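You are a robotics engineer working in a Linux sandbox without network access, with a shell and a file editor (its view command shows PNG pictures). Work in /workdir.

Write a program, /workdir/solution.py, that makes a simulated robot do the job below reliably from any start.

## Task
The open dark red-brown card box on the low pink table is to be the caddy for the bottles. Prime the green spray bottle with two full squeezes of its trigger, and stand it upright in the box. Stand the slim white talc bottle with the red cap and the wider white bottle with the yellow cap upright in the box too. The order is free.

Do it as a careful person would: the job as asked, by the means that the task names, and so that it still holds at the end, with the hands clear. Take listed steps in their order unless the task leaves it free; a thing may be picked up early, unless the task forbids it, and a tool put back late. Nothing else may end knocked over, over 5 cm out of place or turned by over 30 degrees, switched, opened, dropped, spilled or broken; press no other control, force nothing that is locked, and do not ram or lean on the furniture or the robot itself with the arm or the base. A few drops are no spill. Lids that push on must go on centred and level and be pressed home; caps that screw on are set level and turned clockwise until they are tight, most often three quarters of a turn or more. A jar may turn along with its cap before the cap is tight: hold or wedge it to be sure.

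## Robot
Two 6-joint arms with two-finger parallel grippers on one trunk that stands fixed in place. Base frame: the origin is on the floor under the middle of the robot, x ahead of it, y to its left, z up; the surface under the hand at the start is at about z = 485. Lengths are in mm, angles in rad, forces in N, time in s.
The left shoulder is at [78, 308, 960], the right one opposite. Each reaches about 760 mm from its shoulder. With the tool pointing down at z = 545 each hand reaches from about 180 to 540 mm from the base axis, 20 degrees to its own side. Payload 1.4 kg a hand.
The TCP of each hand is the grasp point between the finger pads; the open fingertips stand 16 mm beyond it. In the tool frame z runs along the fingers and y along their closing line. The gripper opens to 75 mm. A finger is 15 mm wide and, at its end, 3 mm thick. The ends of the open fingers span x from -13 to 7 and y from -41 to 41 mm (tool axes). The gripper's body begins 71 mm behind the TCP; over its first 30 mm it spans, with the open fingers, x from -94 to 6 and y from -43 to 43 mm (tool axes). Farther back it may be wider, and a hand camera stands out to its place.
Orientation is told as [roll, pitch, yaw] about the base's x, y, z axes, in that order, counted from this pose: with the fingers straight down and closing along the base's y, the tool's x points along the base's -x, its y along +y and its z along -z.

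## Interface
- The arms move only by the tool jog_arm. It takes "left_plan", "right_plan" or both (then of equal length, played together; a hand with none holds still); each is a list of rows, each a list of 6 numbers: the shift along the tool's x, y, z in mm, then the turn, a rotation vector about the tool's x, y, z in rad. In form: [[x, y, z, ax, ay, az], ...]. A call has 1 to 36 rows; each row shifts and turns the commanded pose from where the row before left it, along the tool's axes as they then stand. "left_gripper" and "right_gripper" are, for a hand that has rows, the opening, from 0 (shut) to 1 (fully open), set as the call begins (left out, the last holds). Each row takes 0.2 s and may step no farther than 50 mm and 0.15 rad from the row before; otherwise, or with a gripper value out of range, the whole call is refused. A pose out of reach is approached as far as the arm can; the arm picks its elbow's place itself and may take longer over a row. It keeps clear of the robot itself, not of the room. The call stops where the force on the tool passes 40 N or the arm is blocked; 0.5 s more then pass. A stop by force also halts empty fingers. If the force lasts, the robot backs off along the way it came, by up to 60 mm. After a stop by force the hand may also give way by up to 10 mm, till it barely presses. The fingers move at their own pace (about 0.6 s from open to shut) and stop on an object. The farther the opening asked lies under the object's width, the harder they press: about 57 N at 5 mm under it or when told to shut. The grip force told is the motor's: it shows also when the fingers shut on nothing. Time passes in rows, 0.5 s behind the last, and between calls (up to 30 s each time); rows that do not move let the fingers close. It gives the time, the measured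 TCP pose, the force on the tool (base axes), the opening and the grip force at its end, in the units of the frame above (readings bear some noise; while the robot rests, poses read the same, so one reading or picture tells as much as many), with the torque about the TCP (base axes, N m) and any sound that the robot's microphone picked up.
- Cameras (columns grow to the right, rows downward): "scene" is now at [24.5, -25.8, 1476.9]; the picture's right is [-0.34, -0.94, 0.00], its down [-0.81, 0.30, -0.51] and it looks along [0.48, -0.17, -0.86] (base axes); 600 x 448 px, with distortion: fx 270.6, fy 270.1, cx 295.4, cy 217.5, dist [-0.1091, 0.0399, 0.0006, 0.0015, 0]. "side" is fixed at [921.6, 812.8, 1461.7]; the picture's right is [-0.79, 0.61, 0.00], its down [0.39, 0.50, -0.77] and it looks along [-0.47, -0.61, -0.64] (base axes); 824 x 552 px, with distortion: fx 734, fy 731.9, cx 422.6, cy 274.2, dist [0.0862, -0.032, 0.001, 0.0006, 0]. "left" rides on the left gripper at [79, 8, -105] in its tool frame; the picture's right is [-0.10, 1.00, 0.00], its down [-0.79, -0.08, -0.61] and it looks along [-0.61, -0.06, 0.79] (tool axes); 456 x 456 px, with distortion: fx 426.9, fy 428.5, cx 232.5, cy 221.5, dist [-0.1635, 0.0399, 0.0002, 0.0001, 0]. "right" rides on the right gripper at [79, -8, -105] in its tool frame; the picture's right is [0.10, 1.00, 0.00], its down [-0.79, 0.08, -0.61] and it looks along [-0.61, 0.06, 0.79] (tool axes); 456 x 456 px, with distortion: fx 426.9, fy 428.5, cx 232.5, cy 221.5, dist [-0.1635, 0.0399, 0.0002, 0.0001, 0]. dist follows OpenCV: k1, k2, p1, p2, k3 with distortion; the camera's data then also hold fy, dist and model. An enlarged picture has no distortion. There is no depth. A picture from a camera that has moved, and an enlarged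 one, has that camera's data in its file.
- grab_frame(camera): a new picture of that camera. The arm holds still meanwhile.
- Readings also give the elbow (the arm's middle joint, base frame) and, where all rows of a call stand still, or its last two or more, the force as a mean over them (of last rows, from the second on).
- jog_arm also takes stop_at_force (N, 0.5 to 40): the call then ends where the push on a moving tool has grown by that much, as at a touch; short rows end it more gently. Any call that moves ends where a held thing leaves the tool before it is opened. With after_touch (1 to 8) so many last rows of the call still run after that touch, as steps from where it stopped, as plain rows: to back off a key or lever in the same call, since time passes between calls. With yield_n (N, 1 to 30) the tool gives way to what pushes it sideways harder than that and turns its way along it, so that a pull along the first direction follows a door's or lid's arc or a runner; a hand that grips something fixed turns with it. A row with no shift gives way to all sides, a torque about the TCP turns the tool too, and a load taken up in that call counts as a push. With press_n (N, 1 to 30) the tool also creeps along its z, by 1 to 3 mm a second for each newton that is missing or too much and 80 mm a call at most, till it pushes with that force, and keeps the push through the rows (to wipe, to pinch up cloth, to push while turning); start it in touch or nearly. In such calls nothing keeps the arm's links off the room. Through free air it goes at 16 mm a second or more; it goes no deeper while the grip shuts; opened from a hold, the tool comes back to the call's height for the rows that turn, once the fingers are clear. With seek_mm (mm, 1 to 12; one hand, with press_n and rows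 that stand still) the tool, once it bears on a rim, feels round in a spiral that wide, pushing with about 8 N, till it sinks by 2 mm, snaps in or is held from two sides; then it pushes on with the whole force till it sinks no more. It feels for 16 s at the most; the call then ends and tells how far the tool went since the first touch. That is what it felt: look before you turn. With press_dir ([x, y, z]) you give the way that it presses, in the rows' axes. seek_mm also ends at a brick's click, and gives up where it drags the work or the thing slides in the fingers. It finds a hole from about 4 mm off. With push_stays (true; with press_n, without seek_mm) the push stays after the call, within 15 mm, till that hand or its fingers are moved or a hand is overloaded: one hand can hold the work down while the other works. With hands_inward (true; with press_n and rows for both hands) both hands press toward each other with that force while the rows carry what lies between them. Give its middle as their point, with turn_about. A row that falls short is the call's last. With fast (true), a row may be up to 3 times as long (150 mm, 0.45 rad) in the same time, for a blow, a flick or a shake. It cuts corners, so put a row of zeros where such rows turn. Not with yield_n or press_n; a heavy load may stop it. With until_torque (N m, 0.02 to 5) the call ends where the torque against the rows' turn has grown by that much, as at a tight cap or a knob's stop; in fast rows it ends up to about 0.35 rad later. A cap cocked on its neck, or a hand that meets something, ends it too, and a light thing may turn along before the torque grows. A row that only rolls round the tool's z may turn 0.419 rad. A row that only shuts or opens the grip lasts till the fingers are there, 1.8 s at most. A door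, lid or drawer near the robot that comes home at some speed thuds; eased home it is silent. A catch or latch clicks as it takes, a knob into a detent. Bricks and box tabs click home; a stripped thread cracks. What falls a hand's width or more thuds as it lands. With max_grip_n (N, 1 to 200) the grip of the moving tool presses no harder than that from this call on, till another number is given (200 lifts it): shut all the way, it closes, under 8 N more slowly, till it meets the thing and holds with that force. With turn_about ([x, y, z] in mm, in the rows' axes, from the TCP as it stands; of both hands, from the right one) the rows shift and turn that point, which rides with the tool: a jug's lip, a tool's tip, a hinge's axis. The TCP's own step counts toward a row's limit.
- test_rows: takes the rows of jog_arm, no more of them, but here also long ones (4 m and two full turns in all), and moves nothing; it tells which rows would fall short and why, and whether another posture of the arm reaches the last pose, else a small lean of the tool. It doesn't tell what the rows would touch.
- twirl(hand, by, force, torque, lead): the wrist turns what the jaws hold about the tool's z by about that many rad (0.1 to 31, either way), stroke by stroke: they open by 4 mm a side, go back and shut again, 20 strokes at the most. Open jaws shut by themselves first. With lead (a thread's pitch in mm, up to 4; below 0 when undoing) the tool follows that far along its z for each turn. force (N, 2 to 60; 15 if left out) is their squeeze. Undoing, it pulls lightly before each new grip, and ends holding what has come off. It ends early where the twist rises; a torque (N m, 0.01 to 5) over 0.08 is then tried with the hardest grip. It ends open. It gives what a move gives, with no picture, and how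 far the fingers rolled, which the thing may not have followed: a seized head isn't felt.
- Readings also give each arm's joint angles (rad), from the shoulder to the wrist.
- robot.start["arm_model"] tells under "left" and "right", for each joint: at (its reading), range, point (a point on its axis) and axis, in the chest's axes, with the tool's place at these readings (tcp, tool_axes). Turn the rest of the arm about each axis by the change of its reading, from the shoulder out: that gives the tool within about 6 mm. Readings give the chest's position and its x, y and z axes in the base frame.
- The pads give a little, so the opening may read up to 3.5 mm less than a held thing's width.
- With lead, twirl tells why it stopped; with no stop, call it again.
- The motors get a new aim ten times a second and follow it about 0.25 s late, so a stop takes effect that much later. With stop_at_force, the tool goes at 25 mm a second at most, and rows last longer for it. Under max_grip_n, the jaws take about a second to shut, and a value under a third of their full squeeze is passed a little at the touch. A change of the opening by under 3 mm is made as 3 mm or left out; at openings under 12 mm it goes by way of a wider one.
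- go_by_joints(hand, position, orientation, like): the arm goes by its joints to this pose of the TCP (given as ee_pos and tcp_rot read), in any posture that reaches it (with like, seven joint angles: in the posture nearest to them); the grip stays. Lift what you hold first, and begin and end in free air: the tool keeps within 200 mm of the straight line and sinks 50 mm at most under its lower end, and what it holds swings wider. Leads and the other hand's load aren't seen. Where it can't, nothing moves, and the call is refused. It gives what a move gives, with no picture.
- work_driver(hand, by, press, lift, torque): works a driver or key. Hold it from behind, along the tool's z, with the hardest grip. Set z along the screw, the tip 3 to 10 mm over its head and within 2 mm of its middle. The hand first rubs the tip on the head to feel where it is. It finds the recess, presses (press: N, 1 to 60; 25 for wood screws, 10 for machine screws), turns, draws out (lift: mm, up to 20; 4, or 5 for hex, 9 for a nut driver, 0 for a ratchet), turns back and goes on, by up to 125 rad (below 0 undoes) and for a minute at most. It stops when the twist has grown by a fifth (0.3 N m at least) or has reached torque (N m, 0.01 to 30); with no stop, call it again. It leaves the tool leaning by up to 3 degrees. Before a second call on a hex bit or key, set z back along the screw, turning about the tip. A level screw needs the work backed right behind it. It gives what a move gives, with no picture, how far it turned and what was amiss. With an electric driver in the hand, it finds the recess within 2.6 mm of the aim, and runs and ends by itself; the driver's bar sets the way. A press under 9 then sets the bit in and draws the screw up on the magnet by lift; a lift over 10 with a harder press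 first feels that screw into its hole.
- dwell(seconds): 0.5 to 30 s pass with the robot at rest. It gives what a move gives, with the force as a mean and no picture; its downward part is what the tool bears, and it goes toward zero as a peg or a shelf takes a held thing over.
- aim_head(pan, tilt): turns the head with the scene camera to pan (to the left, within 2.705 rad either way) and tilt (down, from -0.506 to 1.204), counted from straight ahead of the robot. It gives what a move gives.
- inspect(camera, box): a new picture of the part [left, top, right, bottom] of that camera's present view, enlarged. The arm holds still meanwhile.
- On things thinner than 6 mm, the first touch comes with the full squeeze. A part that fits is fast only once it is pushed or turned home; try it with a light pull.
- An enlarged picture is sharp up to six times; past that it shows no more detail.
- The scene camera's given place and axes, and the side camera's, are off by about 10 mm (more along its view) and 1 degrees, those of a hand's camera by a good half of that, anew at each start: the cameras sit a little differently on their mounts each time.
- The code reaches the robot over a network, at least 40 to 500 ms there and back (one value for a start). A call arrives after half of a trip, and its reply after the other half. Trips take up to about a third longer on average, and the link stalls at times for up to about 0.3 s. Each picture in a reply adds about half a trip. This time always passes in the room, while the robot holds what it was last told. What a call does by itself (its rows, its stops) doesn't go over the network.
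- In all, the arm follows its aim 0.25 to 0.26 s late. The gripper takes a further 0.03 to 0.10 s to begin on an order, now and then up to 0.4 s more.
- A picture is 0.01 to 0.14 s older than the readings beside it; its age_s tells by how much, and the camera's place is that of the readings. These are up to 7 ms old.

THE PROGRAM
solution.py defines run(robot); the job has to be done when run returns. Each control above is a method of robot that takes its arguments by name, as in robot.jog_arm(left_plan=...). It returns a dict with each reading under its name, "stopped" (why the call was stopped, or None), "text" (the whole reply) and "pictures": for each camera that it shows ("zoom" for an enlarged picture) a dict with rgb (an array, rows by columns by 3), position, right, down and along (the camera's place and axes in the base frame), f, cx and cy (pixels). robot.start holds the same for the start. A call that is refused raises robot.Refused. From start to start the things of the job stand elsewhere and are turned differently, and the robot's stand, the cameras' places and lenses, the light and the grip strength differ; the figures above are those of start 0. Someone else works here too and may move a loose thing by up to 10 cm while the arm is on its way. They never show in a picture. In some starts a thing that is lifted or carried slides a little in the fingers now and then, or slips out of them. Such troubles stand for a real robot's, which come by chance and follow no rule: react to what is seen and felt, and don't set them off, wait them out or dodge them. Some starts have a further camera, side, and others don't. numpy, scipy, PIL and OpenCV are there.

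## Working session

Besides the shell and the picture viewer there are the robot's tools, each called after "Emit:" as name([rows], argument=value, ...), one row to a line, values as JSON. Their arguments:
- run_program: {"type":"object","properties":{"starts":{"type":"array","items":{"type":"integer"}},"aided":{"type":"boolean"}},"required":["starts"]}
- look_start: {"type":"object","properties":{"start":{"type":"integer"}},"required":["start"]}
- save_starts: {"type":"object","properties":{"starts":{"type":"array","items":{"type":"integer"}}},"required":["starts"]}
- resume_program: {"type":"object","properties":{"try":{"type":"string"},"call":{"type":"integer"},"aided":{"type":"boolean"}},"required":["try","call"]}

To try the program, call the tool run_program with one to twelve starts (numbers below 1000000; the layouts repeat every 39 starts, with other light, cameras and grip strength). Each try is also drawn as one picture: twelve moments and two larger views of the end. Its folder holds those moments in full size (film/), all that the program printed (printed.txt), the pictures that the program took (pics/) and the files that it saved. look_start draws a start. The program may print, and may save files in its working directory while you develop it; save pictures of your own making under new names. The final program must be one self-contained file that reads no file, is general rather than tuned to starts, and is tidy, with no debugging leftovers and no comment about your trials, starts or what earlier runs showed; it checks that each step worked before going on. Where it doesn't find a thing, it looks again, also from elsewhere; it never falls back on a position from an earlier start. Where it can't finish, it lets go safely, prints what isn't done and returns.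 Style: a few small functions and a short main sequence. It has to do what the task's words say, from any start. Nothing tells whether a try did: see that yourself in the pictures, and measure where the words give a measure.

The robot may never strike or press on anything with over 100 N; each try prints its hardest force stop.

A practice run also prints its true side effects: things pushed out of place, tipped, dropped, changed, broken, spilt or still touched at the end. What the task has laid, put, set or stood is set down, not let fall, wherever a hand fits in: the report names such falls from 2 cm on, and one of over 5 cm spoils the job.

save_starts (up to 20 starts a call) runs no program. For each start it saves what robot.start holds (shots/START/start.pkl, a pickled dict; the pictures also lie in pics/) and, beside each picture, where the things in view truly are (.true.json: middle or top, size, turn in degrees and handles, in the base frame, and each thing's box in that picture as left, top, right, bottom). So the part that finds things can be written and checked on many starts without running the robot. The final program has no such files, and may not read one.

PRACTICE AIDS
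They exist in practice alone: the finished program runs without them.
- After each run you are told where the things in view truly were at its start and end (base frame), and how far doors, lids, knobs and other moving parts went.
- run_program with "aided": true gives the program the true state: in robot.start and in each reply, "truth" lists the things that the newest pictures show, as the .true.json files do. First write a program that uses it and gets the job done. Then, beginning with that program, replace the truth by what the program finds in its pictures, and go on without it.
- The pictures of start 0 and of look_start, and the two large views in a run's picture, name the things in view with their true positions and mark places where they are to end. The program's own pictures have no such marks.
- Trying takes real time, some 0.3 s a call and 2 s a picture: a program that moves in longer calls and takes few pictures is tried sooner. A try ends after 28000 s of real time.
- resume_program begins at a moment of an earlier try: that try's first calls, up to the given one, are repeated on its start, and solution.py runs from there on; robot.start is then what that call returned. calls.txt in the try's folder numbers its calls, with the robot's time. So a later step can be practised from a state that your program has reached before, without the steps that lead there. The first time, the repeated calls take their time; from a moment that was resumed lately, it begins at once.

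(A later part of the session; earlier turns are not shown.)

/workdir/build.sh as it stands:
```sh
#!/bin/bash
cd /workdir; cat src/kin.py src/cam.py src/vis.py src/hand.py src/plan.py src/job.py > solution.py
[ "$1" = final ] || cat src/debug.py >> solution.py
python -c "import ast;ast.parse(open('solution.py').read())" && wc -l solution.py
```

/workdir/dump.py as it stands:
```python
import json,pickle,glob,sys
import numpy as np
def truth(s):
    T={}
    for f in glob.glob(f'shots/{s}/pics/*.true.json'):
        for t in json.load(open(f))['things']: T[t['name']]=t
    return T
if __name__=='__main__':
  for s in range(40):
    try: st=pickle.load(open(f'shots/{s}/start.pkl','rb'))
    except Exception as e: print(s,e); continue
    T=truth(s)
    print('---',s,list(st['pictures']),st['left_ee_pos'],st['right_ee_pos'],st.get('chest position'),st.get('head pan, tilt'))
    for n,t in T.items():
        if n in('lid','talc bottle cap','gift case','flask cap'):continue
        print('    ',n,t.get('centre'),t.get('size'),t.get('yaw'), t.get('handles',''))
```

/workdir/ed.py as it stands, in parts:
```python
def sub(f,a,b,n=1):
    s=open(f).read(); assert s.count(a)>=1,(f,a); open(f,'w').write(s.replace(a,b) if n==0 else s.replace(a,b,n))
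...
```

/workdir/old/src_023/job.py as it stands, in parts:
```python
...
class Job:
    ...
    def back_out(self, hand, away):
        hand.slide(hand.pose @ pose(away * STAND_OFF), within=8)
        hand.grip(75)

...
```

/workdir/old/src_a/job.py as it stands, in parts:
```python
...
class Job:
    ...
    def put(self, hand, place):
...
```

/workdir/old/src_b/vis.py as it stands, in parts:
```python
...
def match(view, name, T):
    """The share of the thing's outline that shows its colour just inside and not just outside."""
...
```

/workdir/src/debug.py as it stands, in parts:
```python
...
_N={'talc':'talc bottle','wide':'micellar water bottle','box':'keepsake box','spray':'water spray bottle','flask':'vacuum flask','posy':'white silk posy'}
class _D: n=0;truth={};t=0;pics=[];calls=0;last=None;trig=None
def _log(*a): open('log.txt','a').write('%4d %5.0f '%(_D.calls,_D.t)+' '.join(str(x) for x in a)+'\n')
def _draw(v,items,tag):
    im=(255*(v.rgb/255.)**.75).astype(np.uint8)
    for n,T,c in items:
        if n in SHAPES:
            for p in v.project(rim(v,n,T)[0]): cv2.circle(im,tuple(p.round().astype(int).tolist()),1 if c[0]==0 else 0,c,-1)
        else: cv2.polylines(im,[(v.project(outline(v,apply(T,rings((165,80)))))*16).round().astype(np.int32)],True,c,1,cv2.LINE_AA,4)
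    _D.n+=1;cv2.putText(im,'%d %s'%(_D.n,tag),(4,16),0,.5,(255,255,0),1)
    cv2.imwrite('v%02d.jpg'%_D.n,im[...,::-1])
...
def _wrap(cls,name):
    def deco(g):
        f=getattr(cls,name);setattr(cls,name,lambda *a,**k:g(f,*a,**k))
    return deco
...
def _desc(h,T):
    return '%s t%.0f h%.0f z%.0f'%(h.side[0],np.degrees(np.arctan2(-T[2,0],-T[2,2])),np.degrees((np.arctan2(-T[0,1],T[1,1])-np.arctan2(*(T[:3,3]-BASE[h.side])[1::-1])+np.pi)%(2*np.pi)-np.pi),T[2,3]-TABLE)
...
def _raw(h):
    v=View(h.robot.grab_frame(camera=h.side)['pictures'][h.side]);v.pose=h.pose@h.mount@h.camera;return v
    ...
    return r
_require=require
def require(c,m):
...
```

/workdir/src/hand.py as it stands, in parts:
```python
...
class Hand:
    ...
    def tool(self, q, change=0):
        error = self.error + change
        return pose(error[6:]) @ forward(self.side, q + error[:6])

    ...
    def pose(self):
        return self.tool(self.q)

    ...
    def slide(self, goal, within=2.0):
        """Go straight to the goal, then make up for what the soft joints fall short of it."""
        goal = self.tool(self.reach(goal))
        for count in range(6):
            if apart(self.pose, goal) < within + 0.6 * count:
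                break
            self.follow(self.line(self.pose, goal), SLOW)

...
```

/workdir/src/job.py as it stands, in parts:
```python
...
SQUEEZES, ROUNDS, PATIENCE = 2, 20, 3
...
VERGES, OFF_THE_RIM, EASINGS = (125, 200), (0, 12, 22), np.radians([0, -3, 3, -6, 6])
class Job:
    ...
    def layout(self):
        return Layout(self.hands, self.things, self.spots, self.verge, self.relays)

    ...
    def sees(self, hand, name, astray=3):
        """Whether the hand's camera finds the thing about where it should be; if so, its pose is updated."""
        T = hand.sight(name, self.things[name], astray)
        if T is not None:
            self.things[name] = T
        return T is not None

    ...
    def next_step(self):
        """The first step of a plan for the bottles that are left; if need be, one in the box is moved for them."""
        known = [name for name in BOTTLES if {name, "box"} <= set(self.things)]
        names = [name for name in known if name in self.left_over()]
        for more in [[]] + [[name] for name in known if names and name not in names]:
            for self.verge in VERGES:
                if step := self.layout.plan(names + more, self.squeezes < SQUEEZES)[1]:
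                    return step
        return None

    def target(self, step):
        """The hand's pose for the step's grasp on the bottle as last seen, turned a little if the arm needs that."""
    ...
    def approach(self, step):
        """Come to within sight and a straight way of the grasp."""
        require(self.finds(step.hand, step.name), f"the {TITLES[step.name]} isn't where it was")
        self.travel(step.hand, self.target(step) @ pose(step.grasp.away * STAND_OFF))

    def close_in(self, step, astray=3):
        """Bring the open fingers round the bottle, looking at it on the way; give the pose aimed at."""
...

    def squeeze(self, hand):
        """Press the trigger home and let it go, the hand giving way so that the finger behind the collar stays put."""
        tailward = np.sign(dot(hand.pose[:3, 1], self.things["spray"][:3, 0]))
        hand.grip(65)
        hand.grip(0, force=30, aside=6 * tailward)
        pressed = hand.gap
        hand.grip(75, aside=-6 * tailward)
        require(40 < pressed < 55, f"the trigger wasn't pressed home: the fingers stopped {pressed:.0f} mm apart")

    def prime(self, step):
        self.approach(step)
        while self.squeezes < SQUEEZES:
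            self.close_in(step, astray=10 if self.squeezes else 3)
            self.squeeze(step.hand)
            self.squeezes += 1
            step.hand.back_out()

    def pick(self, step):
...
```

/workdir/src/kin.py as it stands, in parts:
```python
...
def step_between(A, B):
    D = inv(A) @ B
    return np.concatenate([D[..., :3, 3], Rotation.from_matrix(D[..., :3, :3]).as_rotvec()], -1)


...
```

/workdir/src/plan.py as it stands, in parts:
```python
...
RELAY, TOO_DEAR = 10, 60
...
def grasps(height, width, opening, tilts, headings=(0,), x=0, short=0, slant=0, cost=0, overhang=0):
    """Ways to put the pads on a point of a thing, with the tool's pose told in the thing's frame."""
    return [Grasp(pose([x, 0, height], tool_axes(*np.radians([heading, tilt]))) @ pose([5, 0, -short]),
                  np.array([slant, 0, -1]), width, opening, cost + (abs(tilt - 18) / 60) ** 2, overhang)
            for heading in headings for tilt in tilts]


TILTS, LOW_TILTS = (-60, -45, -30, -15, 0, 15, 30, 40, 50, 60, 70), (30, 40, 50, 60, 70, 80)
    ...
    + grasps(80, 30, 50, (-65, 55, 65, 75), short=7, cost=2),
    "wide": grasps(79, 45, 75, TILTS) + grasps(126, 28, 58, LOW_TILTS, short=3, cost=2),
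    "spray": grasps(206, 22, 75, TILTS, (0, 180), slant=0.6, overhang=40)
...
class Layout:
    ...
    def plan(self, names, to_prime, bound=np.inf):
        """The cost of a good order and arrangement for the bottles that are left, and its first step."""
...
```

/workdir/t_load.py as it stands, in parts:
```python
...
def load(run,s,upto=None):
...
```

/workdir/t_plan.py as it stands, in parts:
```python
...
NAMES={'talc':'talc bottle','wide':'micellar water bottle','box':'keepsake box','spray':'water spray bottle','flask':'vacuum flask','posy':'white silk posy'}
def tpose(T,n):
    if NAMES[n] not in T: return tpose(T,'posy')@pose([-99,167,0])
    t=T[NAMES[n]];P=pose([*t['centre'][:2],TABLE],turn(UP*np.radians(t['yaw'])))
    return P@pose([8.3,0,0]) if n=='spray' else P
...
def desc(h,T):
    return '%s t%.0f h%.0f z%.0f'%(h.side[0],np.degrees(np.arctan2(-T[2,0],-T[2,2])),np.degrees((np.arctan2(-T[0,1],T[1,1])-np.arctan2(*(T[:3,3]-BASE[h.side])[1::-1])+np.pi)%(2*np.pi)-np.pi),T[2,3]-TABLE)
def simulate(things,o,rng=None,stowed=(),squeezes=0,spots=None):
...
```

```bash
cd /workdir && ls *.py; python - <<'EOF'
import glob,re,pickle,numpy as np,os,collections
rows=[];use=collections.Counter()
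for f in sorted(glob.glob('runs/0[2-5]*/log.txt')):
    d=os.path.dirname(f);L=open(f).read().split('\n');last=None;step=None;grips=[]
    for l in L:
        m=re.match(r'\s*(\d+)\s+(\d+) (.*)',l)
        if not m: continue
        s=m[3]
        if s.startswith('map'):
            n=int(s.split()[1])
            try: tr=pickle.load(open('%s/n%02d.pkl'%(d,n),'rb'))[2].get('water spray bottle')
            except Exception as e: tr=None
            if step and step[0]=='prime' and last and tr:
                y=np.radians(last['yaw']);dx=np.subtract(tr['centre'],last['centre'])[:2]
                rows.append((step[3],f[5:17],step[2:6],round(dx@[np.cos(y),np.sin(y)]),round(dx@[-np.sin(y),np.cos(y)]),round((tr['yaw']-last['yaw']+180)%360-180),grips))
            last=tr;step=None
        if s.startswith('STEP'):
            step=s.split()[2:];grips=[]
            if step[0]=='prime': use[step[3]]+=1
        if s.startswith(' grip'): grips.append(float(s.split()[1]))
print(use)
for r in sorted(rows): print(*r[1:])
EOF
```

```text
dump.py
e.py
ed.py
exp1.py
exp2.py
exp3.py
geo.py
mont.py
probe.py
solution.py
t_554.py
t_ask.py
t_blk.py
t_col.py
t_det.py
t_elb.py
t_err.py
t_f.py
t_f2.py
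t_fin.py
t_fin2.py
t_fin3.py
t_fit.py
t_hold.py
t_lean.py
t_lean2.py
t_lean3.py
t_lee.py
t_load.py
t_loc.py
t_m.py
t_map.py
t_marg.py
t_moved.py
t_moved2.py
t_mx.py
t_plan.py
t_red.py
t_rng.py
t_room.py
t_room2.py
t_sc.py
t_sl.py
t_sw.py
t_vp.py
t_way.py
t_x.py
vv.py
Counter({'t78': 91, 't-75': 7, 't-63': 6, 't90': 5})
033_start179 ['l', 't-63', 'h-113', 'z163'] 0 0 0 []
032_start140 ['l', 't-75', 'h-112', 'z166'] 0 0 0 []
033_start140 ['l', 't-75', 'h-113', 'z166'] 0 0 0 []
037_start448 ['r', 't-75', 'h116', 'z166'] -5 0 0 [49.3]
023_start101 ['r', 't78', 'h48', 'z152'] -4 1 4 [46.4, 48.4]
023_start109 ['r', 't78', 'h57', 'z152'] -8 1 3 [46.2, 48.1]
023_start110 ['l', 't78', 'h26', 'z152'] -4 -2 1 [46.2, 46.6]
023_start124 ['l', 't78', 'h49', 'z152'] 3 1 -10 [48.3, 46.9]
023_start127 ['l', 't78', 'h29', 'z152'] 0 1 -6 [46.3, 46.1]
023_start134 ['r', 't78', 'h-16', 'z152'] -3 -1 1 [46.7, 46.9]
023_start145 ['l', 't78', 'h58', 'z152'] -4 1 5 [46.8, 51.8]
023_start146 ['l', 't78', 'h10', 'z152'] -6 1 4 [45.6, 45.9]
032_start140 ['r', 't78', 'h51', 'z152'] -6 0 0 [46.3, 46.3]
032_start147 ['r', 't78', 'h61', 'z152'] -11 -1 2 [46.0, 49.0]
032_start148 ['l', 't78', 'h17', 'z152'] -4 2 -12 [45.5, 51.3]
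032_start149 ['l', 't78', 'h27', 'z152'] -10 -4 2 [44.8, 46.4]
032_start151 ['l', 't78', 'h23', 'z152'] -5 0 -2 [44.8, 49.3]
032_start153 ['l', 't78', 'h-61', 'z152'] -16 5 1 [46.7, 46.1]
032_start154 ['l', 't78', 'h53', 'z152'] -11 -4 4 [51.5, 47.9]
032_start155 ['r', 't78', 'h42', 'z152'] -4 0 4 [45.9, 48.3]
032_start157 ['r', 't78', 'h-60', 'z152'] -7 -2 8 [49.2, 48.5]
032_start163 ['l', 't78', 'h50', 'z152'] -4 7 -11 [46.8, 46.5]
032_start173 ['r', 't78', 'h2', 'z152'] -1 1 2 [46.2]
032_start184 ['l', 't78', 'h61', 'z152'] -15 1 -4 [46.5, 47.1]
033_start140 ['l', 't78', 'h-47', 'z152'] -9 3 0 [48.0]
033_start140 ['r', 't78', 'h51', 'z152'] -8 -5 4 [47.3]
033_start140 ['r', 't78', 'h53', 'z152'] 0 0 0 []
033_start140 ['r', 't78', 'h53', 'z152'] 0 0 0 []
033_start140 ['r', 't78', 'h54', 'z152'] 0 0 0 []
033_start147 ['l', 't78', 'h32', 'z152'] -4 2 -5 [47.1]
033_start147 ['r', 't78', 'h57', 'z152'] -4 -2 6 [51.5]
033_start158 ['r', 't78', 'h46', 'z152'] -5 -1 -3 [48.1, 46.5]
033_start166 ['l', 't78', 'h30', 'z152'] -3 0 -5 [45.6, 47.0]
033_start179 ['r', 't78', 'h48', 'z152'] -12 2 -2 [46.7, 48.3]
033_start185 ['l', 't78', 'h11', 'z152'] -8 -4 10 [45.6, 46.4]
033_start186 ['r', 't78', 'h54', 'z152'] -5 -2 1 [46.0, 46.8]
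033_start190 ['l', 't78', 'h23', 'z152'] -1 0 -1 [46.0]
033_start190 ['l', 't78', 'h24', 'z152'] 0 0 0 []
033_start190 ['l', 't78', 'h24', 'z152'] 0 0 0 []
033_start190 ['r', 't78', 'h-34', 'z152'] -4 0 -2 [46.5]
033_start192 ['l', 't78', 'h-63', 'z152'] -1 -2 8 [51.0, 46.2]
033_start193 ['l', 't78', 'h53', 'z152'] -27 -2 -20 [46.2, 46.6]
033_start194 ['r', 't78', 'h44', 'z152'] -9 -2 7 [46.6, 52.2]
033_start251 ['l', 't78', 'h41', 'z152'] -8 -2 4 [51.4, 50.2]
037_start448 ['r', 't78', 'h-60', 'z152'] -3 2 -3 [51.4]
037_start460 ['r', 't78', 'h-35', 'z152'] -12 -4 2 [46.4, 46.8]
049_start551 ['r', 't78', 'h20', 'z152'] -10 -3 4 [51.1, 50.5]
052_start551 ['r', 't78', 'h-34', 'z152'] -14 -4 6 [45.4, 47.9]
032_start173 ['l', 't90', 'h41', 'z154'] 7 -7 15 [52.7]
049_start554 ['l', 't90', 'h52', 'z154'] -13 -2 0 [48.8, 50.5]
052_start554 ['l', 't90', 'h51', 'z154'] -10 -3 4 [49.8, 52.1]
```

```bash
cd /workdir && cat t_plan.py; cat ed.py; ls shots | wc -l
```

```text
import sys,time
exec(''.join(open(f'src/{n}.py').read() for n in('kin','cam','vis','hand','plan','job')))
import pickle
from dump import truth
np.set_printoptions(suppress=True,linewidth=200,precision=1)
NAMES={'talc':'talc bottle','wide':'micellar water bottle','box':'keepsake box','spray':'water spray bottle','flask':'vacuum flask','posy':'white silk posy'}
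def tpose(T,n):
    if NAMES[n] not in T: return tpose(T,'posy')@pose([-99,167,0])
    t=T[NAMES[n]];P=pose([*t['centre'][:2],TABLE],turn(UP*np.radians(t['yaw'])))
    return P@pose([8.3,0,0]) if n=='spray' else P
class R: start=pickle.load(open('shots/0/start.pkl','rb'))
hands=[Hand(R,s) for s in BASE]
def desc(h,T):
    return '%s t%.0f h%.0f z%.0f'%(h.side[0],np.degrees(np.arctan2(-T[2,0],-T[2,2])),np.degrees((np.arctan2(-T[0,1],T[1,1])-np.arctan2(*(T[:3,3]-BASE[h.side])[1::-1])+np.pi)%(2*np.pi)-np.pi),T[2,3]-TABLE)
def simulate(things,o,rng=None,stowed=(),squeezes=0,spots=None):
    j=Job(R);j.things=things;j.spots=spots or [t[:2,3].copy() for t in things.values()];j.stowed=set(stowed);j.squeezes=squeezes;t0=time.time()
    jit=lambda:np.eye(4) if rng is None else pose([*rng.normal(0,3,2),0],about('z',rng.normal(0,.04)))
    if rng is not None:
        for h in j.hands: h.error=rng.normal(0,1,9)*[.008,.008,.008,.035,.03,.035,12,12,3]
    for it in range(10):
        if not j.left_over(): break
        st=j.next_step()
        if st is None: o+=' FAIL';break
        g=st.grasp;c=j.layout.grasp_cost(st.hand,st.name,g,j.target(st)[None])[0]
        sk=np.degrees(st.spin)
        o+=' |%s %s %s%s%s%s c%.0f'%(st.action,st.name[0],desc(st.hand,j.target(st))[:-4],' NECK' if st.name=='spray' and g.width==28 else '',' a%.0f'%sk if st.name=='spray' and abs(sk)>1 else '',' V' if j.verge>130 else '',c)
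        if st.action=='prime': j.squeezes=2
        else:
            T=st.place if st.action=='shift' else things['box']@st.place
            o+='/%.0f'%j.layout.grasp_cost(st.hand,st.name,g,spun(T,SPINS[st.name])@g.pose).min()
            things[st.name]=T@jit();j.note(st.name,things[st.name])
            if st.action=='stow': j.stowed.add(st.name)
    print(o,'%.0fs'%(time.time()-t0),flush=True)
if __name__=='__main__':
  for s in eval(sys.argv[1]):
    T=truth(s%39);simulate({n:tpose(T,n) for n in NAMES},'%2d'%s,np.random.default_rng(s))
def sub(f,a,b,n=1):
    s=open(f).read(); assert s.count(a)>=1,(f,a); open(f,'w').write(s.replace(a,b) if n==0 else s.replace(a,b,n))
K,C,V,H,P,J,D=('src/%s.py'%n for n in('kin','cam','vis','hand','plan','job','debug'))
82
```

```bash
cd /workdir && export OMP_NUM_THREADS=1 && python - <<'EOF'
from ed import *
sub(J,'''    def squeeze(self, hand):
        """Press the trigger home and let it go, the hand giving way so that the finger behind the collar stays put."""
        tailward =''','''    def squeeze(self, hand):
        """Press the trigger home and let it go, the hand giving way so that the finger behind the collar stays put."""
        tailward =''')
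sub(J,'''    def prime(self, step):
        self.approach(step)
        while self.squeezes < SQUEEZES:
            self.close_in(step, astray=10 if self.squeezes else 3)
            self.squeeze(step.hand)
            self.squeezes += 1
            step.hand.back_out()
''','''    def recentre(self, hand, grasp):
        """Follow a bottle that has shifted between the open fingers, so that it leans on neither as they draw back."""
        if self.sees(hand, "spray", astray=10):
            aside = step_between(hand.pose, self.things["spray"] @ grasp.pose)[1]
            hand.slide(hand.pose @ pose([0, np.clip(aside, -12, 12), 0]))

    def prime(self, step):
        self.approach(step)
        while self.squeezes < SQUEEZES:
            self.close_in(step, astray=10 if self.squeezes else 3)
            self.squeeze(step.hand)
            self.squeezes += 1
            self.recentre(step.hand, step.grasp)
            step.hand.back_out()
''')
sub(J,'''        """The first step of a plan for the bottles that are left; if need be, one in the box is moved for them."""''',
'''        """The first step of a plan for the bottles that are left; one in the box is moved only if that lets all in."""''')
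sub(J,'''self.layout.plan(names + more, self.squeezes < SQUEEZES)[1]:''','''self.layout.plan(names + more, self.squeezes < SQUEEZES, 2 * TOO_DEAR if more else np.inf)[1]:''')
EOF
grep -n "def next_step" -A10 src/job.py
cat > t_cap.py <<'EOF'
import sys
args=sys.argv[1:];sys.argv=['x','[]']
exec(open('t_plan.py').read().replace("desc(st.hand,j.target(st))[:-4]","desc(st.hand,j.target(st))[:-4]+(' CAP' if st.name!='spray' and g.pose[2,3]>92 else '')"))
c=float(args[0])
for n in('talc','wide'):
    GRASPS[n]=[g._replace(cost=g.cost-2+c) if g.pose[2,3]>92 else g for g in GRASPS[n]]
for s in range(39):
    T=truth(s%39);simulate({n:tpose(T,n) for n in NAMES},'%2d'%s,np.random.default_rng(s))
EOF
(timeout 560 python t_cap.py 2 > /tmp/cap2.txt 2>&1 &) ; timeout 560 python t_cap.py 8 > /tmp/cap8.txt 2>&1; wc -l /tmp/cap?.txt; grep -c CAP /tmp/cap?.txt
```

```text
124:    def next_step(self):
125-        """The first step of a plan for the bottles that are left; one in the box is moved only if that lets all in."""
126-        known = [name for name in BOTTLES if {name, "box"} <= set(self.things)]
127-        names = [name for name in known if name in self.left_over()]
128-        for more in [[]] + [[name] for name in known if names and name not in names]:
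129-            for self.verge in VERGES:
130-                if step := self.layout.plan(names + more, self.squeezes < SQUEEZES, 2 * TOO_DEAR if more else np.inf)[1]:
131-                    return step
132-        return None
133-
134-    def target(self, step):
   9 /tmp/cap2.txt
  10 /tmp/cap8.txt
  19 total
/tmp/cap2.txt:1
/tmp/cap8.txt:0
```

```bash
cd /workdir && cat /tmp/cap2.txt /tmp/cap8.txt | cut -c1-220; for f in runs/0[2-5]*/log.txt; do s=$(echo $f | sed 's/.*start\([0-9]*\).*/\1/'); grep -E "STEP.*(wide.* z1[0-9][0-9]|talc.* z9[0-9]|talc.* z10[0-9])" $f | sed "s/^/L$((s%39)) ${f:5:12} /"; done | sort | cut -c1-90
```

```text
 0 |stow w r t-0 h-34 c0/1 |stow t r t15 h72 c1/1 |prime s r t78 h38  c1 |stow s r t-15 h114  a-15 c1/1 9s
 1 |stow w l t60 h-6  CAP c1/2 |shift s l t15 h81  a28 c1/1 |stow t l t40 h-43 c0/1 |prime s l t-63 h-112  c5 |stow s l t40 h-9  a15 c1/1 131s
 2 |stow w r t30 h37 c0/1 |shift s l t-0 h-27  a15 c1/0 |stow t r t15 h95 c1/4 |prime s r t78 h45  c1 |stow s r t40 h-19  a28 c1/1 30s
 3 |stow w r t15 h-38 c0/1 |stow t r t15 h-92 c1/2 |shift s l t15 h43  c0/0 |prime s r t78 h45  c1 |stow s r t40 h-31  a15 c1/0 22s
 4 |stow w l t-0 h-46 c0/1 |stow t l t50 h-44 c1/2 |prime s l t-75 h-124  c6 |stow s l t-15 h-53  a-15 c1/1 8s
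 5 |stow w r t30 h-27 c1/2 |stow t r t30 h-32 c0/2 |shift s r t50 h-12  c1/2 |prime s r t78 h-41  c1 |stow s r t40 h33  a-15 c1/1 30s
 6 |stow w r t30 h-86 c1/2 |stow t r t-15 h46 c1/1 |shift s r t15 h18  c0/0 |prime s r t78 h-52  c1 |stow s r t30 h38  c0/0 30s
 7 |stow w r t30 h-20 c0/2 |stow t r t40 h-25 c0/3 |prime s l t78 h50  c1 |stow s l t50 h-5  a37 c4/2 20s
 8 |shift t l t60 h-21 c4/0 |stow t r t50 h-66 c1/2 |stow w r t50 h-29 c1/3 |prime s l t78 h54  c1 |stow s r t67 h-2  NECK c5/4 166s
 0 |stow w r t-0 h-34 c0/1 |stow t r t15 h72 c1/1 |prime s r t78 h38  c1 |stow s r t-15 h114  a-15 c1/1 9s
 1 |stow t r t40 h51 c2/1 |stow w l t40 h-6 c0/2 |shift s l t-15 h-114  a15 c1/0 |prime s r t78 h38  c4 |shift s l t-15 h37  c0/0 |stow s r t50 h41  c1/1 122s
 2 |stow w r t30 h37 c0/1 |shift s l t-0 h-27  a15 c1/0 |stow t r t15 h95 c1/4 |prime s r t78 h45  c1 |stow s r t40 h-19  a28 c1/1 30s
 3 |stow w r t15 h-38 c0/1 |stow t r t15 h-92 c1/2 |shift s l t15 h43  c0/0 |prime s r t78 h45  c1 |stow s r t40 h-31  a15 c1/0 22s
 4 |stow w l t-0 h-46 c0/1 |stow t l t50 h-44 c1/2 |prime s l t-75 h-124  c6 |stow s l t-15 h-53  a-15 c1/1 8s
 5 |stow w r t30 h-27 c1/2 |stow t r t30 h-32 c0/2 |shift s r t50 h-12  c1/2 |prime s r t78 h-41  c1 |stow s r t40 h33  a-15 c1/1 27s
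 6 |stow w r t30 h-86 c1/2 |stow t r t-15 h46 c1/1 |shift s r t15 h18  c0/0 |prime s r t78 h-52  c1 |stow s r t30 h38  c0/0 31s
 7 |stow w r t30 h-20 c0/2 |stow t r t40 h-25 c0/3 |prime s l t78 h50  c1 |stow s l t50 h-5  a37 c4/2 21s
 8 |shift t l t60 h-21 c4/0 |stow t r t50 h-66 c1/2 |stow w r t50 h-29 c1/3 |prime s l t78 h54  c1 |stow s r t67 h-2  NECK c5/4 144s
 9 |stow w r t30 h86 c1/2 |stow t r t-15 h11 c1/1 |shift s l t-0 h104  c1/0 |prime s r t-63 h-106  c3 |stow s r t15 h-1  a15 c0/1 115s
L1 032_start157  105   200 STEP 5s stow talc l t40 h-48 z98
L10 023_start127  248   429 STEP 13s stow wide l t50 h-24 z124
L11 035_start401   17    38 STEP 101s stow wide l t60 h-44 z123
L12 035_start402   17    37 STEP 25s stow wide r t50 h-10 z124
L17 023_start134   16    42 STEP 70s stow wide r t50 h10 z124
L17 032_start173   24    56 STEP 50s stow wide r t60 h22 z123
L17 033_start251   23    49 STEP 64s stow wide r t60 h19 z123
L17 034_start329   18    47 STEP 20s stow wide r t50 h25 z124
L18 047_start447   17    38 STEP 88s stow wide l t60 h-56 z123
L22 020_start100   67   142 STEP 9s stow wide r t60 h-21 z123
L31 023_start109   33    69 STEP 78s stow talc r t-45 h42 z90
L31 023_start109   81   179 STEP 13s stow wide r t40 h81 z125
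L31 032_start148   33    75 STEP 89s stow talc r t-45 h48 z90
L34 031_start112   71   149 STEP 12s stow wide r t50 h25 z124
L34 032_start151   77   177 STEP 11s stow wide r t50 h23 z124
L37 031_start115   17    34 STEP 68s stow wide r t40 h-10 z125
L37 032_start154  109   234 STEP 12s stow wide r t40 h-11 z125
L37 033_start193  112   283 STEP 10s stow wide r t40 h-10 z125
L37 034_start349   60   141 STEP 63s stow wide r t50 h-10 z124
L8 035_start398   24    47 STEP 48s stow wide r t60 h-22 z123
L8 035_start398   63   139 STEP 47s stow wide r t60 h-53 z123
L8 049_start554   23    41 STEP 28s stow wide r t60 h-35 z123
L8 049_start554   78   145 STEP 6s stow talc l t70 h-30 z95
L8 052_start554   23    41 STEP 37s stow wide r t60 h-35 z123
L8 052_start554   82   153 STEP 7s stow talc l t70 h-30 z95
```

```bash
cd /workdir && python - <<'EOF'
from ed import *
sub(P,'grasps(126, 28, 58, LOW_TILTS','grasps(122, 28, 58, LOW_TILTS')
sub(J,'''            for self.verge in VERGES:
                if step := self.layout.plan(names + more, self.squeezes < SQUEEZES, 2 * TOO_DEAR if more else np.inf)[1]:
''','''            bound = 2 * TOO_DEAR if more else np.inf
            for self.verge in VERGES:
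                if step := self.layout.plan(names + more, self.squeezes < SQUEEZES, bound)[1]:
''')
sub(D,'''_require=require''','''def _sp():
    a,b=_D.truth.get(_N['spray']),_D.truth.get('water spray bottle trigger')
    if not(a and b): return None
    return np.array([*a['centre'],a['yaw']]),norm(np.subtract(a['centre'],b['centre'])[:2])
@_wrap(Job,'squeeze')
def _(f,j,h):
    _D.sp0=_sp();f(j,h)
def _rel():
    s=_sp()
    if not s: return ''
    d=s[0]-_D.sp0[0];y=np.radians(_D.sp0[0][3])
    return '(x %.0f y %.0f z %.0f yaw %.0f lean %.0f)'%(d[0]*np.cos(y)+d[1]*np.sin(y),d[1]*np.cos(y)-d[0]*np.sin(y),d[2],d[3],s[1]-_D.sp0[1])
@_wrap(Job,'recentre')
def _(f,j,h,g):
    _raw(h);a=_rel();P=h.q;f(j,h,g);_draw(_raw(h),[('spray',j.things['spray'],(0,255,255))],'recentred');b=_rel()
    mv=(h.pose[:3,3]-h.tool(P)[:3,3])@j.things['spray'][:3,:3]
    bo=h.back_out
    def g2(): bo();_raw(h);_log('CENTRE',_desc(h,h.tool(P)),a,'moved',mv,b,'out',_rel());del h.back_out
    h.back_out=g2
_require=require''')
EOF
./build.sh
```

```text
1450 solution.py
```

Emit:
run_program(starts=[628,625,193,140,448,173,554,9], aided=true)

```text
start 628: the program ran to its end; ended at 429 s after 237 calls; force stops 0; side effects: none; picture: runs/059_start628/film.png
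truly, at the start (base frame, mm): water spray bottle trigger middle [317.0, 413.0, 665.0], turned to -0.0 degrees (shut 0.0, open 20.0); water spray bottle middle [286.0, 418.0, 597.0], turned 172.0 degrees; gift case top [480.0, 334.0, 489.0], turned 71.0 degrees; talc bottle middle [225.0, -13.0, 538.0], turned -46.0 degrees; micellar water bottle middle [264.0, 189.0, 551.0], turned -144.0 degrees; flask cap middle [258.0, -86.0, 703.0], turned 90.0 degrees; white silk posy middle [425.0, 13.0, 597.0], turned 90.0 degrees; talc bottle cap middle [225.0, -13.0, 585.0], turned -46.0 degrees; lid middle [264.0, 189.0, 612.0], turned -144.0 degrees; vacuum flask middle [258.0, -86.0, 596.0], turned 90.0 degrees; small vase middle [430.0, 14.0, 533.0], turned 90.0 degrees; keepsake box middle [480.0, 334.0, 510.0], turned 71.0 degrees; bubble tissue box middle [438.0, -218.0, 533.0], turned 87.0 degrees
truly, at the end (base frame, mm): water spray bottle trigger middle [508.0, 281.0, 669.0], turned to -0.0 degrees (shut 0.0, open 20.0); water spray bottle middle [506.0, 312.0, 601.0], turned 93.0 degrees; gift case top [480.0, 334.0, 489.0], turned 71.0 degrees; talc bottle middle [548.0, 364.0, 542.0], turned 147.0 degrees; micellar water bottle middle [430.0, 316.0, 555.0], turned -65.0 degrees; keepsake box lid middle [418.0, -681.0, 814.0], turned 90.0 degrees; lid middle [430.0, 316.0, 616.0], turned -65.0 degrees; talc bottle cap middle [548.0, 364.0, 589.0], turned 147.0 degrees; glitter pot lid middle [391.0, -596.0, 575.0], turned 90.0 degrees; lip balm pot lid middle [268.0, -608.0, 579.0], turned 90.0 degrees; cotton pad packet middle [330.0, -616.0, 570.0], turned 104.0 degrees; loose powder jar lid middle [486.0, -630.0, 594.0], turned 90.0 degrees; face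 mask sachet middle [338.0, -617.0, 562.0], turned 90.0 degrees; beige compact lid middle [415.0, -639.0, 576.0], turned to -0.0 degrees (shut 0.0, open 120.0); flask cap middle [258.0, -86.0, 703.0], turned 90.0 degrees; lipstick middle [207.0, -604.0, 568.0], turned -138.0 degrees
truly, parts that move: water spray bottle trigger turns from 0 (shut) to 20 (open) degrees: -0 at the start, -0 to 20 on the way, -0 at the end; beige compact lid turns from 0 (shut) to 120 (open) degrees: -0 at the start, -0 to -0 on the way, -0 at the end

start 625: the program ran to its end; ended at 804 s after 367 calls; force stops 0; side effects: none; picture: runs/059_start625/film.png
truly, at the start (base frame, mm): water spray bottle trigger middle [407.0, 110.0, 665.0], turned to -0.0 degrees (shut 0.0, open 20.0); water spray bottle middle [378.0, 101.0, 597.0], turned -161.0 degrees; gift case top [620.0, 24.0, 489.0], turned 179.0 degrees; talc bottle middle [284.0, -153.0, 538.0], turned 104.0 degrees; micellar water bottle middle [369.0, -155.0, 551.0], turned -122.0 degrees; lid middle [369.0, -155.0, 612.0], turned -122.0 degrees; flask cap middle [358.0, -330.0, 703.0], turned 90.0 degrees; talc bottle cap middle [284.0, -153.0, 585.0], turned 104.0 degrees; white silk posy middle [525.0, -231.0, 597.0], turned 90.0 degrees; vacuum flask middle [358.0, -330.0, 596.0], turned 90.0 degrees; small vase middle [530.0, -230.0, 533.0], turned 90.0 degrees; keepsake box middle [620.0, 24.0, 510.0], turned 179.0 degrees; bubble tissue box middle [538.0, -462.0, 533.0], turned 87.0 degrees
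truly, at the end (base frame, mm): water spray bottle trigger middle [670.0, -22.0, 669.0], turned to -0.0 degrees (shut 0.0, open 20.0); water spray bottle middle [642.0, -9.0, 601.0], turned 155.0 degrees; gift case top [620.0, 24.0, 489.0], turned 179.0 degrees; talc bottle middle [586.0, -23.0, 542.0], turned 42.0 degrees; micellar water bottle middle [593.0, 63.0, 555.0], turned -44.0 degrees; flask cap middle [358.0, -330.0, 703.0], turned 90.0 degrees; vacuum flask middle [358.0, -330.0, 596.0], turned 90.0 degrees; soft handbag middle [531.0, 700.0, 823.0]; white silk posy middle [525.0, -231.0, 597.0], turned 90.0 degrees; pink shoulder strap middle [612.0, 698.0, 782.0]
truly, parts that move: water spray bottle trigger turns from 0 (shut) to 20 (open) degrees: -0 at the start, -0 to 20 on the way, -0 at the end
Trouble: the spray bottle didn't come down where it should
Trouble: the spray bottle is out of reach that way

start 193: the program ran to its end; ended at 807 s after 361 calls; force stops 0; side effects: none; picture: runs/059_start193/film.png
truly, at the start (base frame, mm): water spray bottle trigger middle [489.0, 170.0, 665.0], turned to -0.0 degrees (shut 0.0, open 20.0); water spray bottle middle [519.0, 162.0, 597.0], turned -14.0 degrees; gift case top [658.0, -104.0, 489.0], turned -9.0 degrees; talc bottle middle [332.0, 25.0, 538.0], turned 142.0 degrees; micellar water bottle middle [401.0, 105.0, 551.0], turned 45.0 degrees; white silk posy middle [431.0, -170.0, 597.0], turned 45.0 degrees; flask cap middle [243.0, -122.0, 703.0], turned 45.0 degrees; vacuum flask middle [243.0, -122.0, 596.0], turned 45.0 degrees; small vase middle [435.0, -173.0, 533.0], turned 45.0 degrees; talc bottle cap middle [332.0, 25.0, 585.0], turned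 142.0 degrees; lid middle [401.0, 105.0, 612.0], turned 45.0 degrees; bubble tissue box middle [276.0, -343.0, 533.0], turned 42.0 degrees; keepsake box middle [658.0, -104.0, 510.0], turned -9.0 degrees
truly, at the end (base frame, mm): water spray bottle trigger middle [705.0, -40.0, 669.0], turned to -0.0 degrees (shut 0.0, open 20.0); water spray bottle middle [703.0, -71.0, 601.0], turned -94.0 degrees; gift case top [659.0, -104.0, 489.0], turned -9.0 degrees; talc bottle middle [635.0, -47.0, 542.0], turned 142.0 degrees; micellar water bottle middle [630.0, -117.0, 555.0], turned 56.0 degrees; flask cap middle [243.0, -122.0, 703.0], turned 45.0 degrees; white silk posy middle [431.0, -170.0, 597.0], turned 45.0 degrees; bubble tissue box middle [276.0, -343.0, 533.0], turned 42.0 degrees
truly, parts that move: water spray bottle trigger turns from 0 (shut) to 20 (open) degrees: -0 at the start, -0 to 20 on the way, -0 at the end; desk lamp switch slides from 0 (shut) to 2 (open) mm: -0 at the start, -0 to -0 on the way, -0 at the end
Trouble: the wide bottle is out of reach that way

start 140: the program ran to its end; ended at 450 s after 279 calls; force stops 0; side effects: none; picture: runs/059_start140/film.png
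truly, at the start (base frame, mm): water spray bottle trigger middle [405.0, 165.0, 665.0], turned to -0.0 degrees (shut 0.0, open 20.0); water spray bottle middle [428.0, 144.0, 597.0], turned -43.0 degrees; gift case top [529.0, -280.0, 489.0], turned -87.0 degrees; talc bottle middle [301.0, -125.0, 538.0], turned 140.0 degrees; micellar water bottle middle [309.0, -12.0, 551.0], turned -141.0 degrees; white silk posy middle [263.0, -337.0, 597.0], turned 45.0 degrees; lid middle [309.0, -12.0, 612.0], turned -141.0 degrees; talc bottle cap middle [301.0, -125.0, 585.0], turned 140.0 degrees; small vase middle [267.0, -341.0, 533.0], turned 45.0 degrees; keepsake box middle [529.0, -280.0, 510.0], turned -87.0 degrees; vacuum flask middle [75.0, -290.0, 596.0], turned 45.0 degrees; bubble tissue box middle [109.0, -511.0, 533.0], turned 42.0 degrees
truly, at the end (base frame, mm): water spray bottle trigger middle [521.0, -314.0, 669.0], turned to -0.0 degrees (shut 0.0, open 20.0); water spray bottle middle [548.0, -301.0, 601.0], turned 26.0 degrees; gift case top [529.0, -280.0, 489.0], turned -87.0 degrees; talc bottle middle [482.0, -328.0, 542.0], turned -56.0 degrees; micellar water bottle middle [487.0, -250.0, 555.0], turned 162.0 degrees; white silk posy middle [263.0, -337.0, 597.0], turned 45.0 degrees; talc bottle cap middle [482.0, -328.0, 589.0], turned -56.0 degrees; lid middle [487.0, -250.0, 616.0], turned 162.0 degrees; small vase middle [267.0, -341.0, 533.0], turned 45.0 degrees; vacuum flask middle [75.0, -290.0, 596.0], turned 45.0 degrees
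truly, parts that move: water spray bottle trigger turns from 0 (shut) to 20 (open) degrees: -0 at the start, -0 to 20 on the way, -0 at the end
Trouble: the spray bottle is out of reach that way

start 448: the program ran to its end; ended at 598 s after 298 calls; force stops 0; side effects: none; picture: runs/059_start448/film.png
truly, at the start (base frame, mm): water spray bottle trigger middle [477.0, -9.0, 665.0], turned to -0.0 degrees (shut 0.0, open 20.0); water spray bottle middle [466.0, 20.0, 597.0], turned 110.0 degrees; gift case top [658.0, -149.0, 489.0], turned 123.0 degrees; talc bottle middle [402.0, -188.0, 538.0], turned 122.0 degrees; micellar water bottle middle [453.0, -102.0, 551.0], turned 40.0 degrees; flask cap middle [263.0, -263.0, 703.0], turned 45.0 degrees; white silk posy middle [451.0, -310.0, 597.0], turned 45.0 degrees; vacuum flask middle [263.0, -263.0, 596.0], turned 45.0 degrees; talc bottle cap middle [402.0, -188.0, 585.0], turned 122.0 degrees; lid middle [453.0, -102.0, 612.0], turned 40.0 degrees; small vase middle [455.0, -314.0, 533.0], turned 45.0 degrees; bubble tissue box middle [297.0, -484.0, 533.0], turned 42.0 degrees; keepsake box middle [658.0, -149.0, 510.0], turned 123.0 degrees
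truly, at the end (base frame, mm): water spray bottle trigger middle [636.0, -145.0, 669.0], turned to -0.0 degrees (shut 0.0, open 20.0); water spray bottle middle [666.0, -140.0, 601.0], turned 9.0 degrees; gift case top [658.0, -149.0, 489.0], turned 123.0 degrees; talc bottle middle [602.0, -140.0, 542.0], turned 177.0 degrees; micellar water bottle middle [647.0, -196.0, 555.0], turned 34.0 degrees; flask cap middle [263.0, -263.0, 703.0], turned 45.0 degrees; white silk posy middle [451.0, -310.0, 597.0], turned 45.0 degrees; vacuum flask middle [263.0, -263.0, 596.0], turned 45.0 degrees; bubble tissue box middle [297.0, -484.0, 533.0], turned 42.0 degrees; small vase middle [455.0, -314.0, 533.0], turned 45.0 degrees
truly, parts that move: water spray bottle trigger turns from 0 (shut) to 20 (open) degrees: -0 at the start, -0 to 20 on the way, -0 at the end
Trouble: the right arm was stopped: stopped in row 7 (right hand): the held thing left the tool; the commanded pose is now the measured one

start 173: the program ran to its end; ended at 418 s after 221 calls; force stops 0; side effects: none; picture: runs/059_start173/film.png
truly, at the start (base frame, mm): water spray bottle trigger middle [624.0, 86.0, 665.0], turned to -0.0 degrees (shut 0.0, open 20.0); water spray bottle middle [634.0, 57.0, 597.0], turned -71.0 degrees; gift case top [679.0, -151.0, 489.0], turned -43.0 degrees; talc bottle middle [438.0, -49.0, 538.0], turned 55.0 degrees; micellar water bottle middle [400.0, 18.0, 551.0], turned -42.0 degrees; flask cap middle [231.0, -231.0, 703.0], turned 45.0 degrees; lid middle [400.0, 18.0, 612.0], turned -42.0 degrees; white silk posy middle [419.0, -279.0, 597.0], turned 45.0 degrees; talc bottle cap middle [438.0, -49.0, 585.0],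 turned 55.0 degrees; vacuum flask middle [231.0, -231.0, 596.0], turned 45.0 degrees; small vase middle [423.0, -282.0, 533.0], turned 45.0 degrees; bubble tissue box middle [265.0, -452.0, 533.0], turned 42.0 degrees
truly, at the end (base frame, mm): water spray bottle trigger middle [725.0, -129.0, 669.0], turned to -0.0 degrees (shut 0.0, open 20.0); water spray bottle middle [695.0, -120.0, 601.0], turned 162.0 degrees; gift case top [680.0, -151.0, 489.0], turned -43.0 degrees; talc bottle middle [619.0, -156.0, 542.0], turned -8.0 degrees; micellar water bottle middle [681.0, -200.0, 555.0], turned -113.0 degrees; flask cap middle [231.0, -231.0, 703.0], turned 45.0 degrees; white silk posy middle [419.0, -279.0, 597.0], turned 45.0 degrees; bubble tissue box middle [265.0, -452.0, 533.0], turned 42.0 degrees; vacuum flask middle [231.0, -231.0, 596.0], turned 45.0 degrees; small vase middle [423.0, -282.0, 533.0], turned 45.0 degrees
truly, parts that move: water spray bottle trigger turns from 0 (shut) to 20 (open) degrees: -0 at the start, -0 to 20 on the way, -0 at the end; desk lamp switch slides from 0 (shut) to 2 (open) mm: -0 at the start, -0 to -0 on the way, -0 at the end

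start 554: the program ran to its end; ended at 529 s after 320 calls; force stops 0; side effects: none; picture: runs/059_start554/film.png
truly, at the start (base frame, mm): water spray bottle trigger middle [581.0, 154.0, 665.0], turned to -0.0 degrees (shut 0.0, open 20.0); water spray bottle middle [600.0, 129.0, 597.0], turned -54.0 degrees; gift case top [678.0, -83.0, 489.0], turned -77.0 degrees; talc bottle middle [307.0, -122.0, 538.0], turned -21.0 degrees; micellar water bottle middle [535.0, 33.0, 551.0], turned 176.0 degrees; flask cap middle [218.0, -147.0, 703.0], turned 45.0 degrees; white silk posy middle [406.0, -195.0, 597.0], turned 45.0 degrees; talc bottle cap middle [307.0, -122.0, 585.0], turned -21.0 degrees; vacuum flask middle [218.0, -147.0, 596.0], turned 45.0 degrees; small vase middle [410.0, -198.0, 533.0], turned 45.0 degrees; lid middle [535.0, 33.0, 612.0], turned 176.0 degrees; bubble tissue box middle [252.0, -368.0, 533.0], turned 42.0 degrees
truly, at the end (base frame, mm): water spray bottle trigger middle [655.0, -55.0, 669.0], turned to -0.0 degrees (shut 0.0, open 20.0); water spray bottle middle [686.0, -60.0, 601.0], turned -9.0 degrees; gift case top [678.0, -83.0, 489.0], turned -77.0 degrees; talc bottle middle [615.0, -57.0, 542.0], turned 47.0 degrees; micellar water bottle middle [662.0, -128.0, 555.0], turned 151.0 degrees; white silk posy middle [406.0, -195.0, 597.0], turned 45.0 degrees; flask cap middle [218.0, -147.0, 703.0], turned 45.0 degrees; bubble tissue box middle [252.0, -368.0, 533.0], turned 42.0 degrees
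truly, parts that move: water spray bottle trigger turns from 0 (shut) to 20 (open) degrees: -0 at the start, -0 to 20 on the way, -0 at the end; desk lamp switch slides from 0 (shut) to 2 (open) mm: -0 at the start, -0 to -0 on the way, -0 at the end
Trouble: the left arm was stopped: stopped in row 7 (left hand): the held thing left the tool; the commanded pose is now the measured one

start 9: the program ran to its end; ended at 521 s after 263 calls; force stops 0; side effects: none; picture: runs/059_start9/film.png
truly, at the start (base frame, mm): water spray bottle trigger middle [330.0, 57.0, 665.0], turned to -0.0 degrees (shut 0.0, open 20.0); water spray bottle middle [342.0, 85.0, 597.0], turned 67.0 degrees; gift case top [549.0, -126.0, 489.0], turned 96.0 degrees; talc bottle middle [244.0, -94.0, 538.0], turned -41.0 degrees; micellar water bottle middle [365.0, -31.0, 551.0], turned -63.0 degrees; white silk posy middle [340.0, -260.0, 597.0], turned 45.0 degrees; flask cap middle [152.0, -213.0, 703.0], turned 45.0 degrees; lid middle [365.0, -31.0, 612.0], turned -63.0 degrees; talc bottle cap middle [244.0, -94.0, 585.0], turned -41.0 degrees; small vase middle [344.0, -264.0, 533.0], turned 45.0 degrees; vacuum flask middle [152.0, -213.0, 596.0], turned 45.0 degrees; keepsake box middle [549.0, -126.0, 510.0], turned 96.0 degrees; bubble tissue box middle [186.0, -433.0, 533.0], turned 42.0 degrees
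truly, at the end (base frame, mm): water spray bottle trigger middle [574.0, -137.0, 669.0], turned to -0.0 degrees (shut 0.0, open 20.0); water spray bottle middle [550.0, -118.0, 601.0], turned 140.0 degrees; gift case top [549.0, -126.0, 489.0], turned 96.0 degrees; talc bottle middle [500.0, -165.0, 542.0], turned 164.0 degrees; micellar water bottle middle [604.0, -154.0, 555.0], turned 151.0 degrees; white silk posy middle [340.0, -260.0, 597.0], turned 45.0 degrees; flask cap middle [152.0, -213.0, 703.0], turned 45.0 degrees; bubble tissue box middle [186.0, -433.0, 533.0], turned 42.0 degrees; small vase middle [344.0, -264.0, 533.0], turned 45.0 degrees; vacuum flask middle [152.0, -213.0, 596.0], turned 45.0 degrees
truly, parts that move: water spray bottle trigger turns from 0 (shut) to 20 (open) degrees: -0 at the start, -0 to 20 on the way, -0 at the end
```

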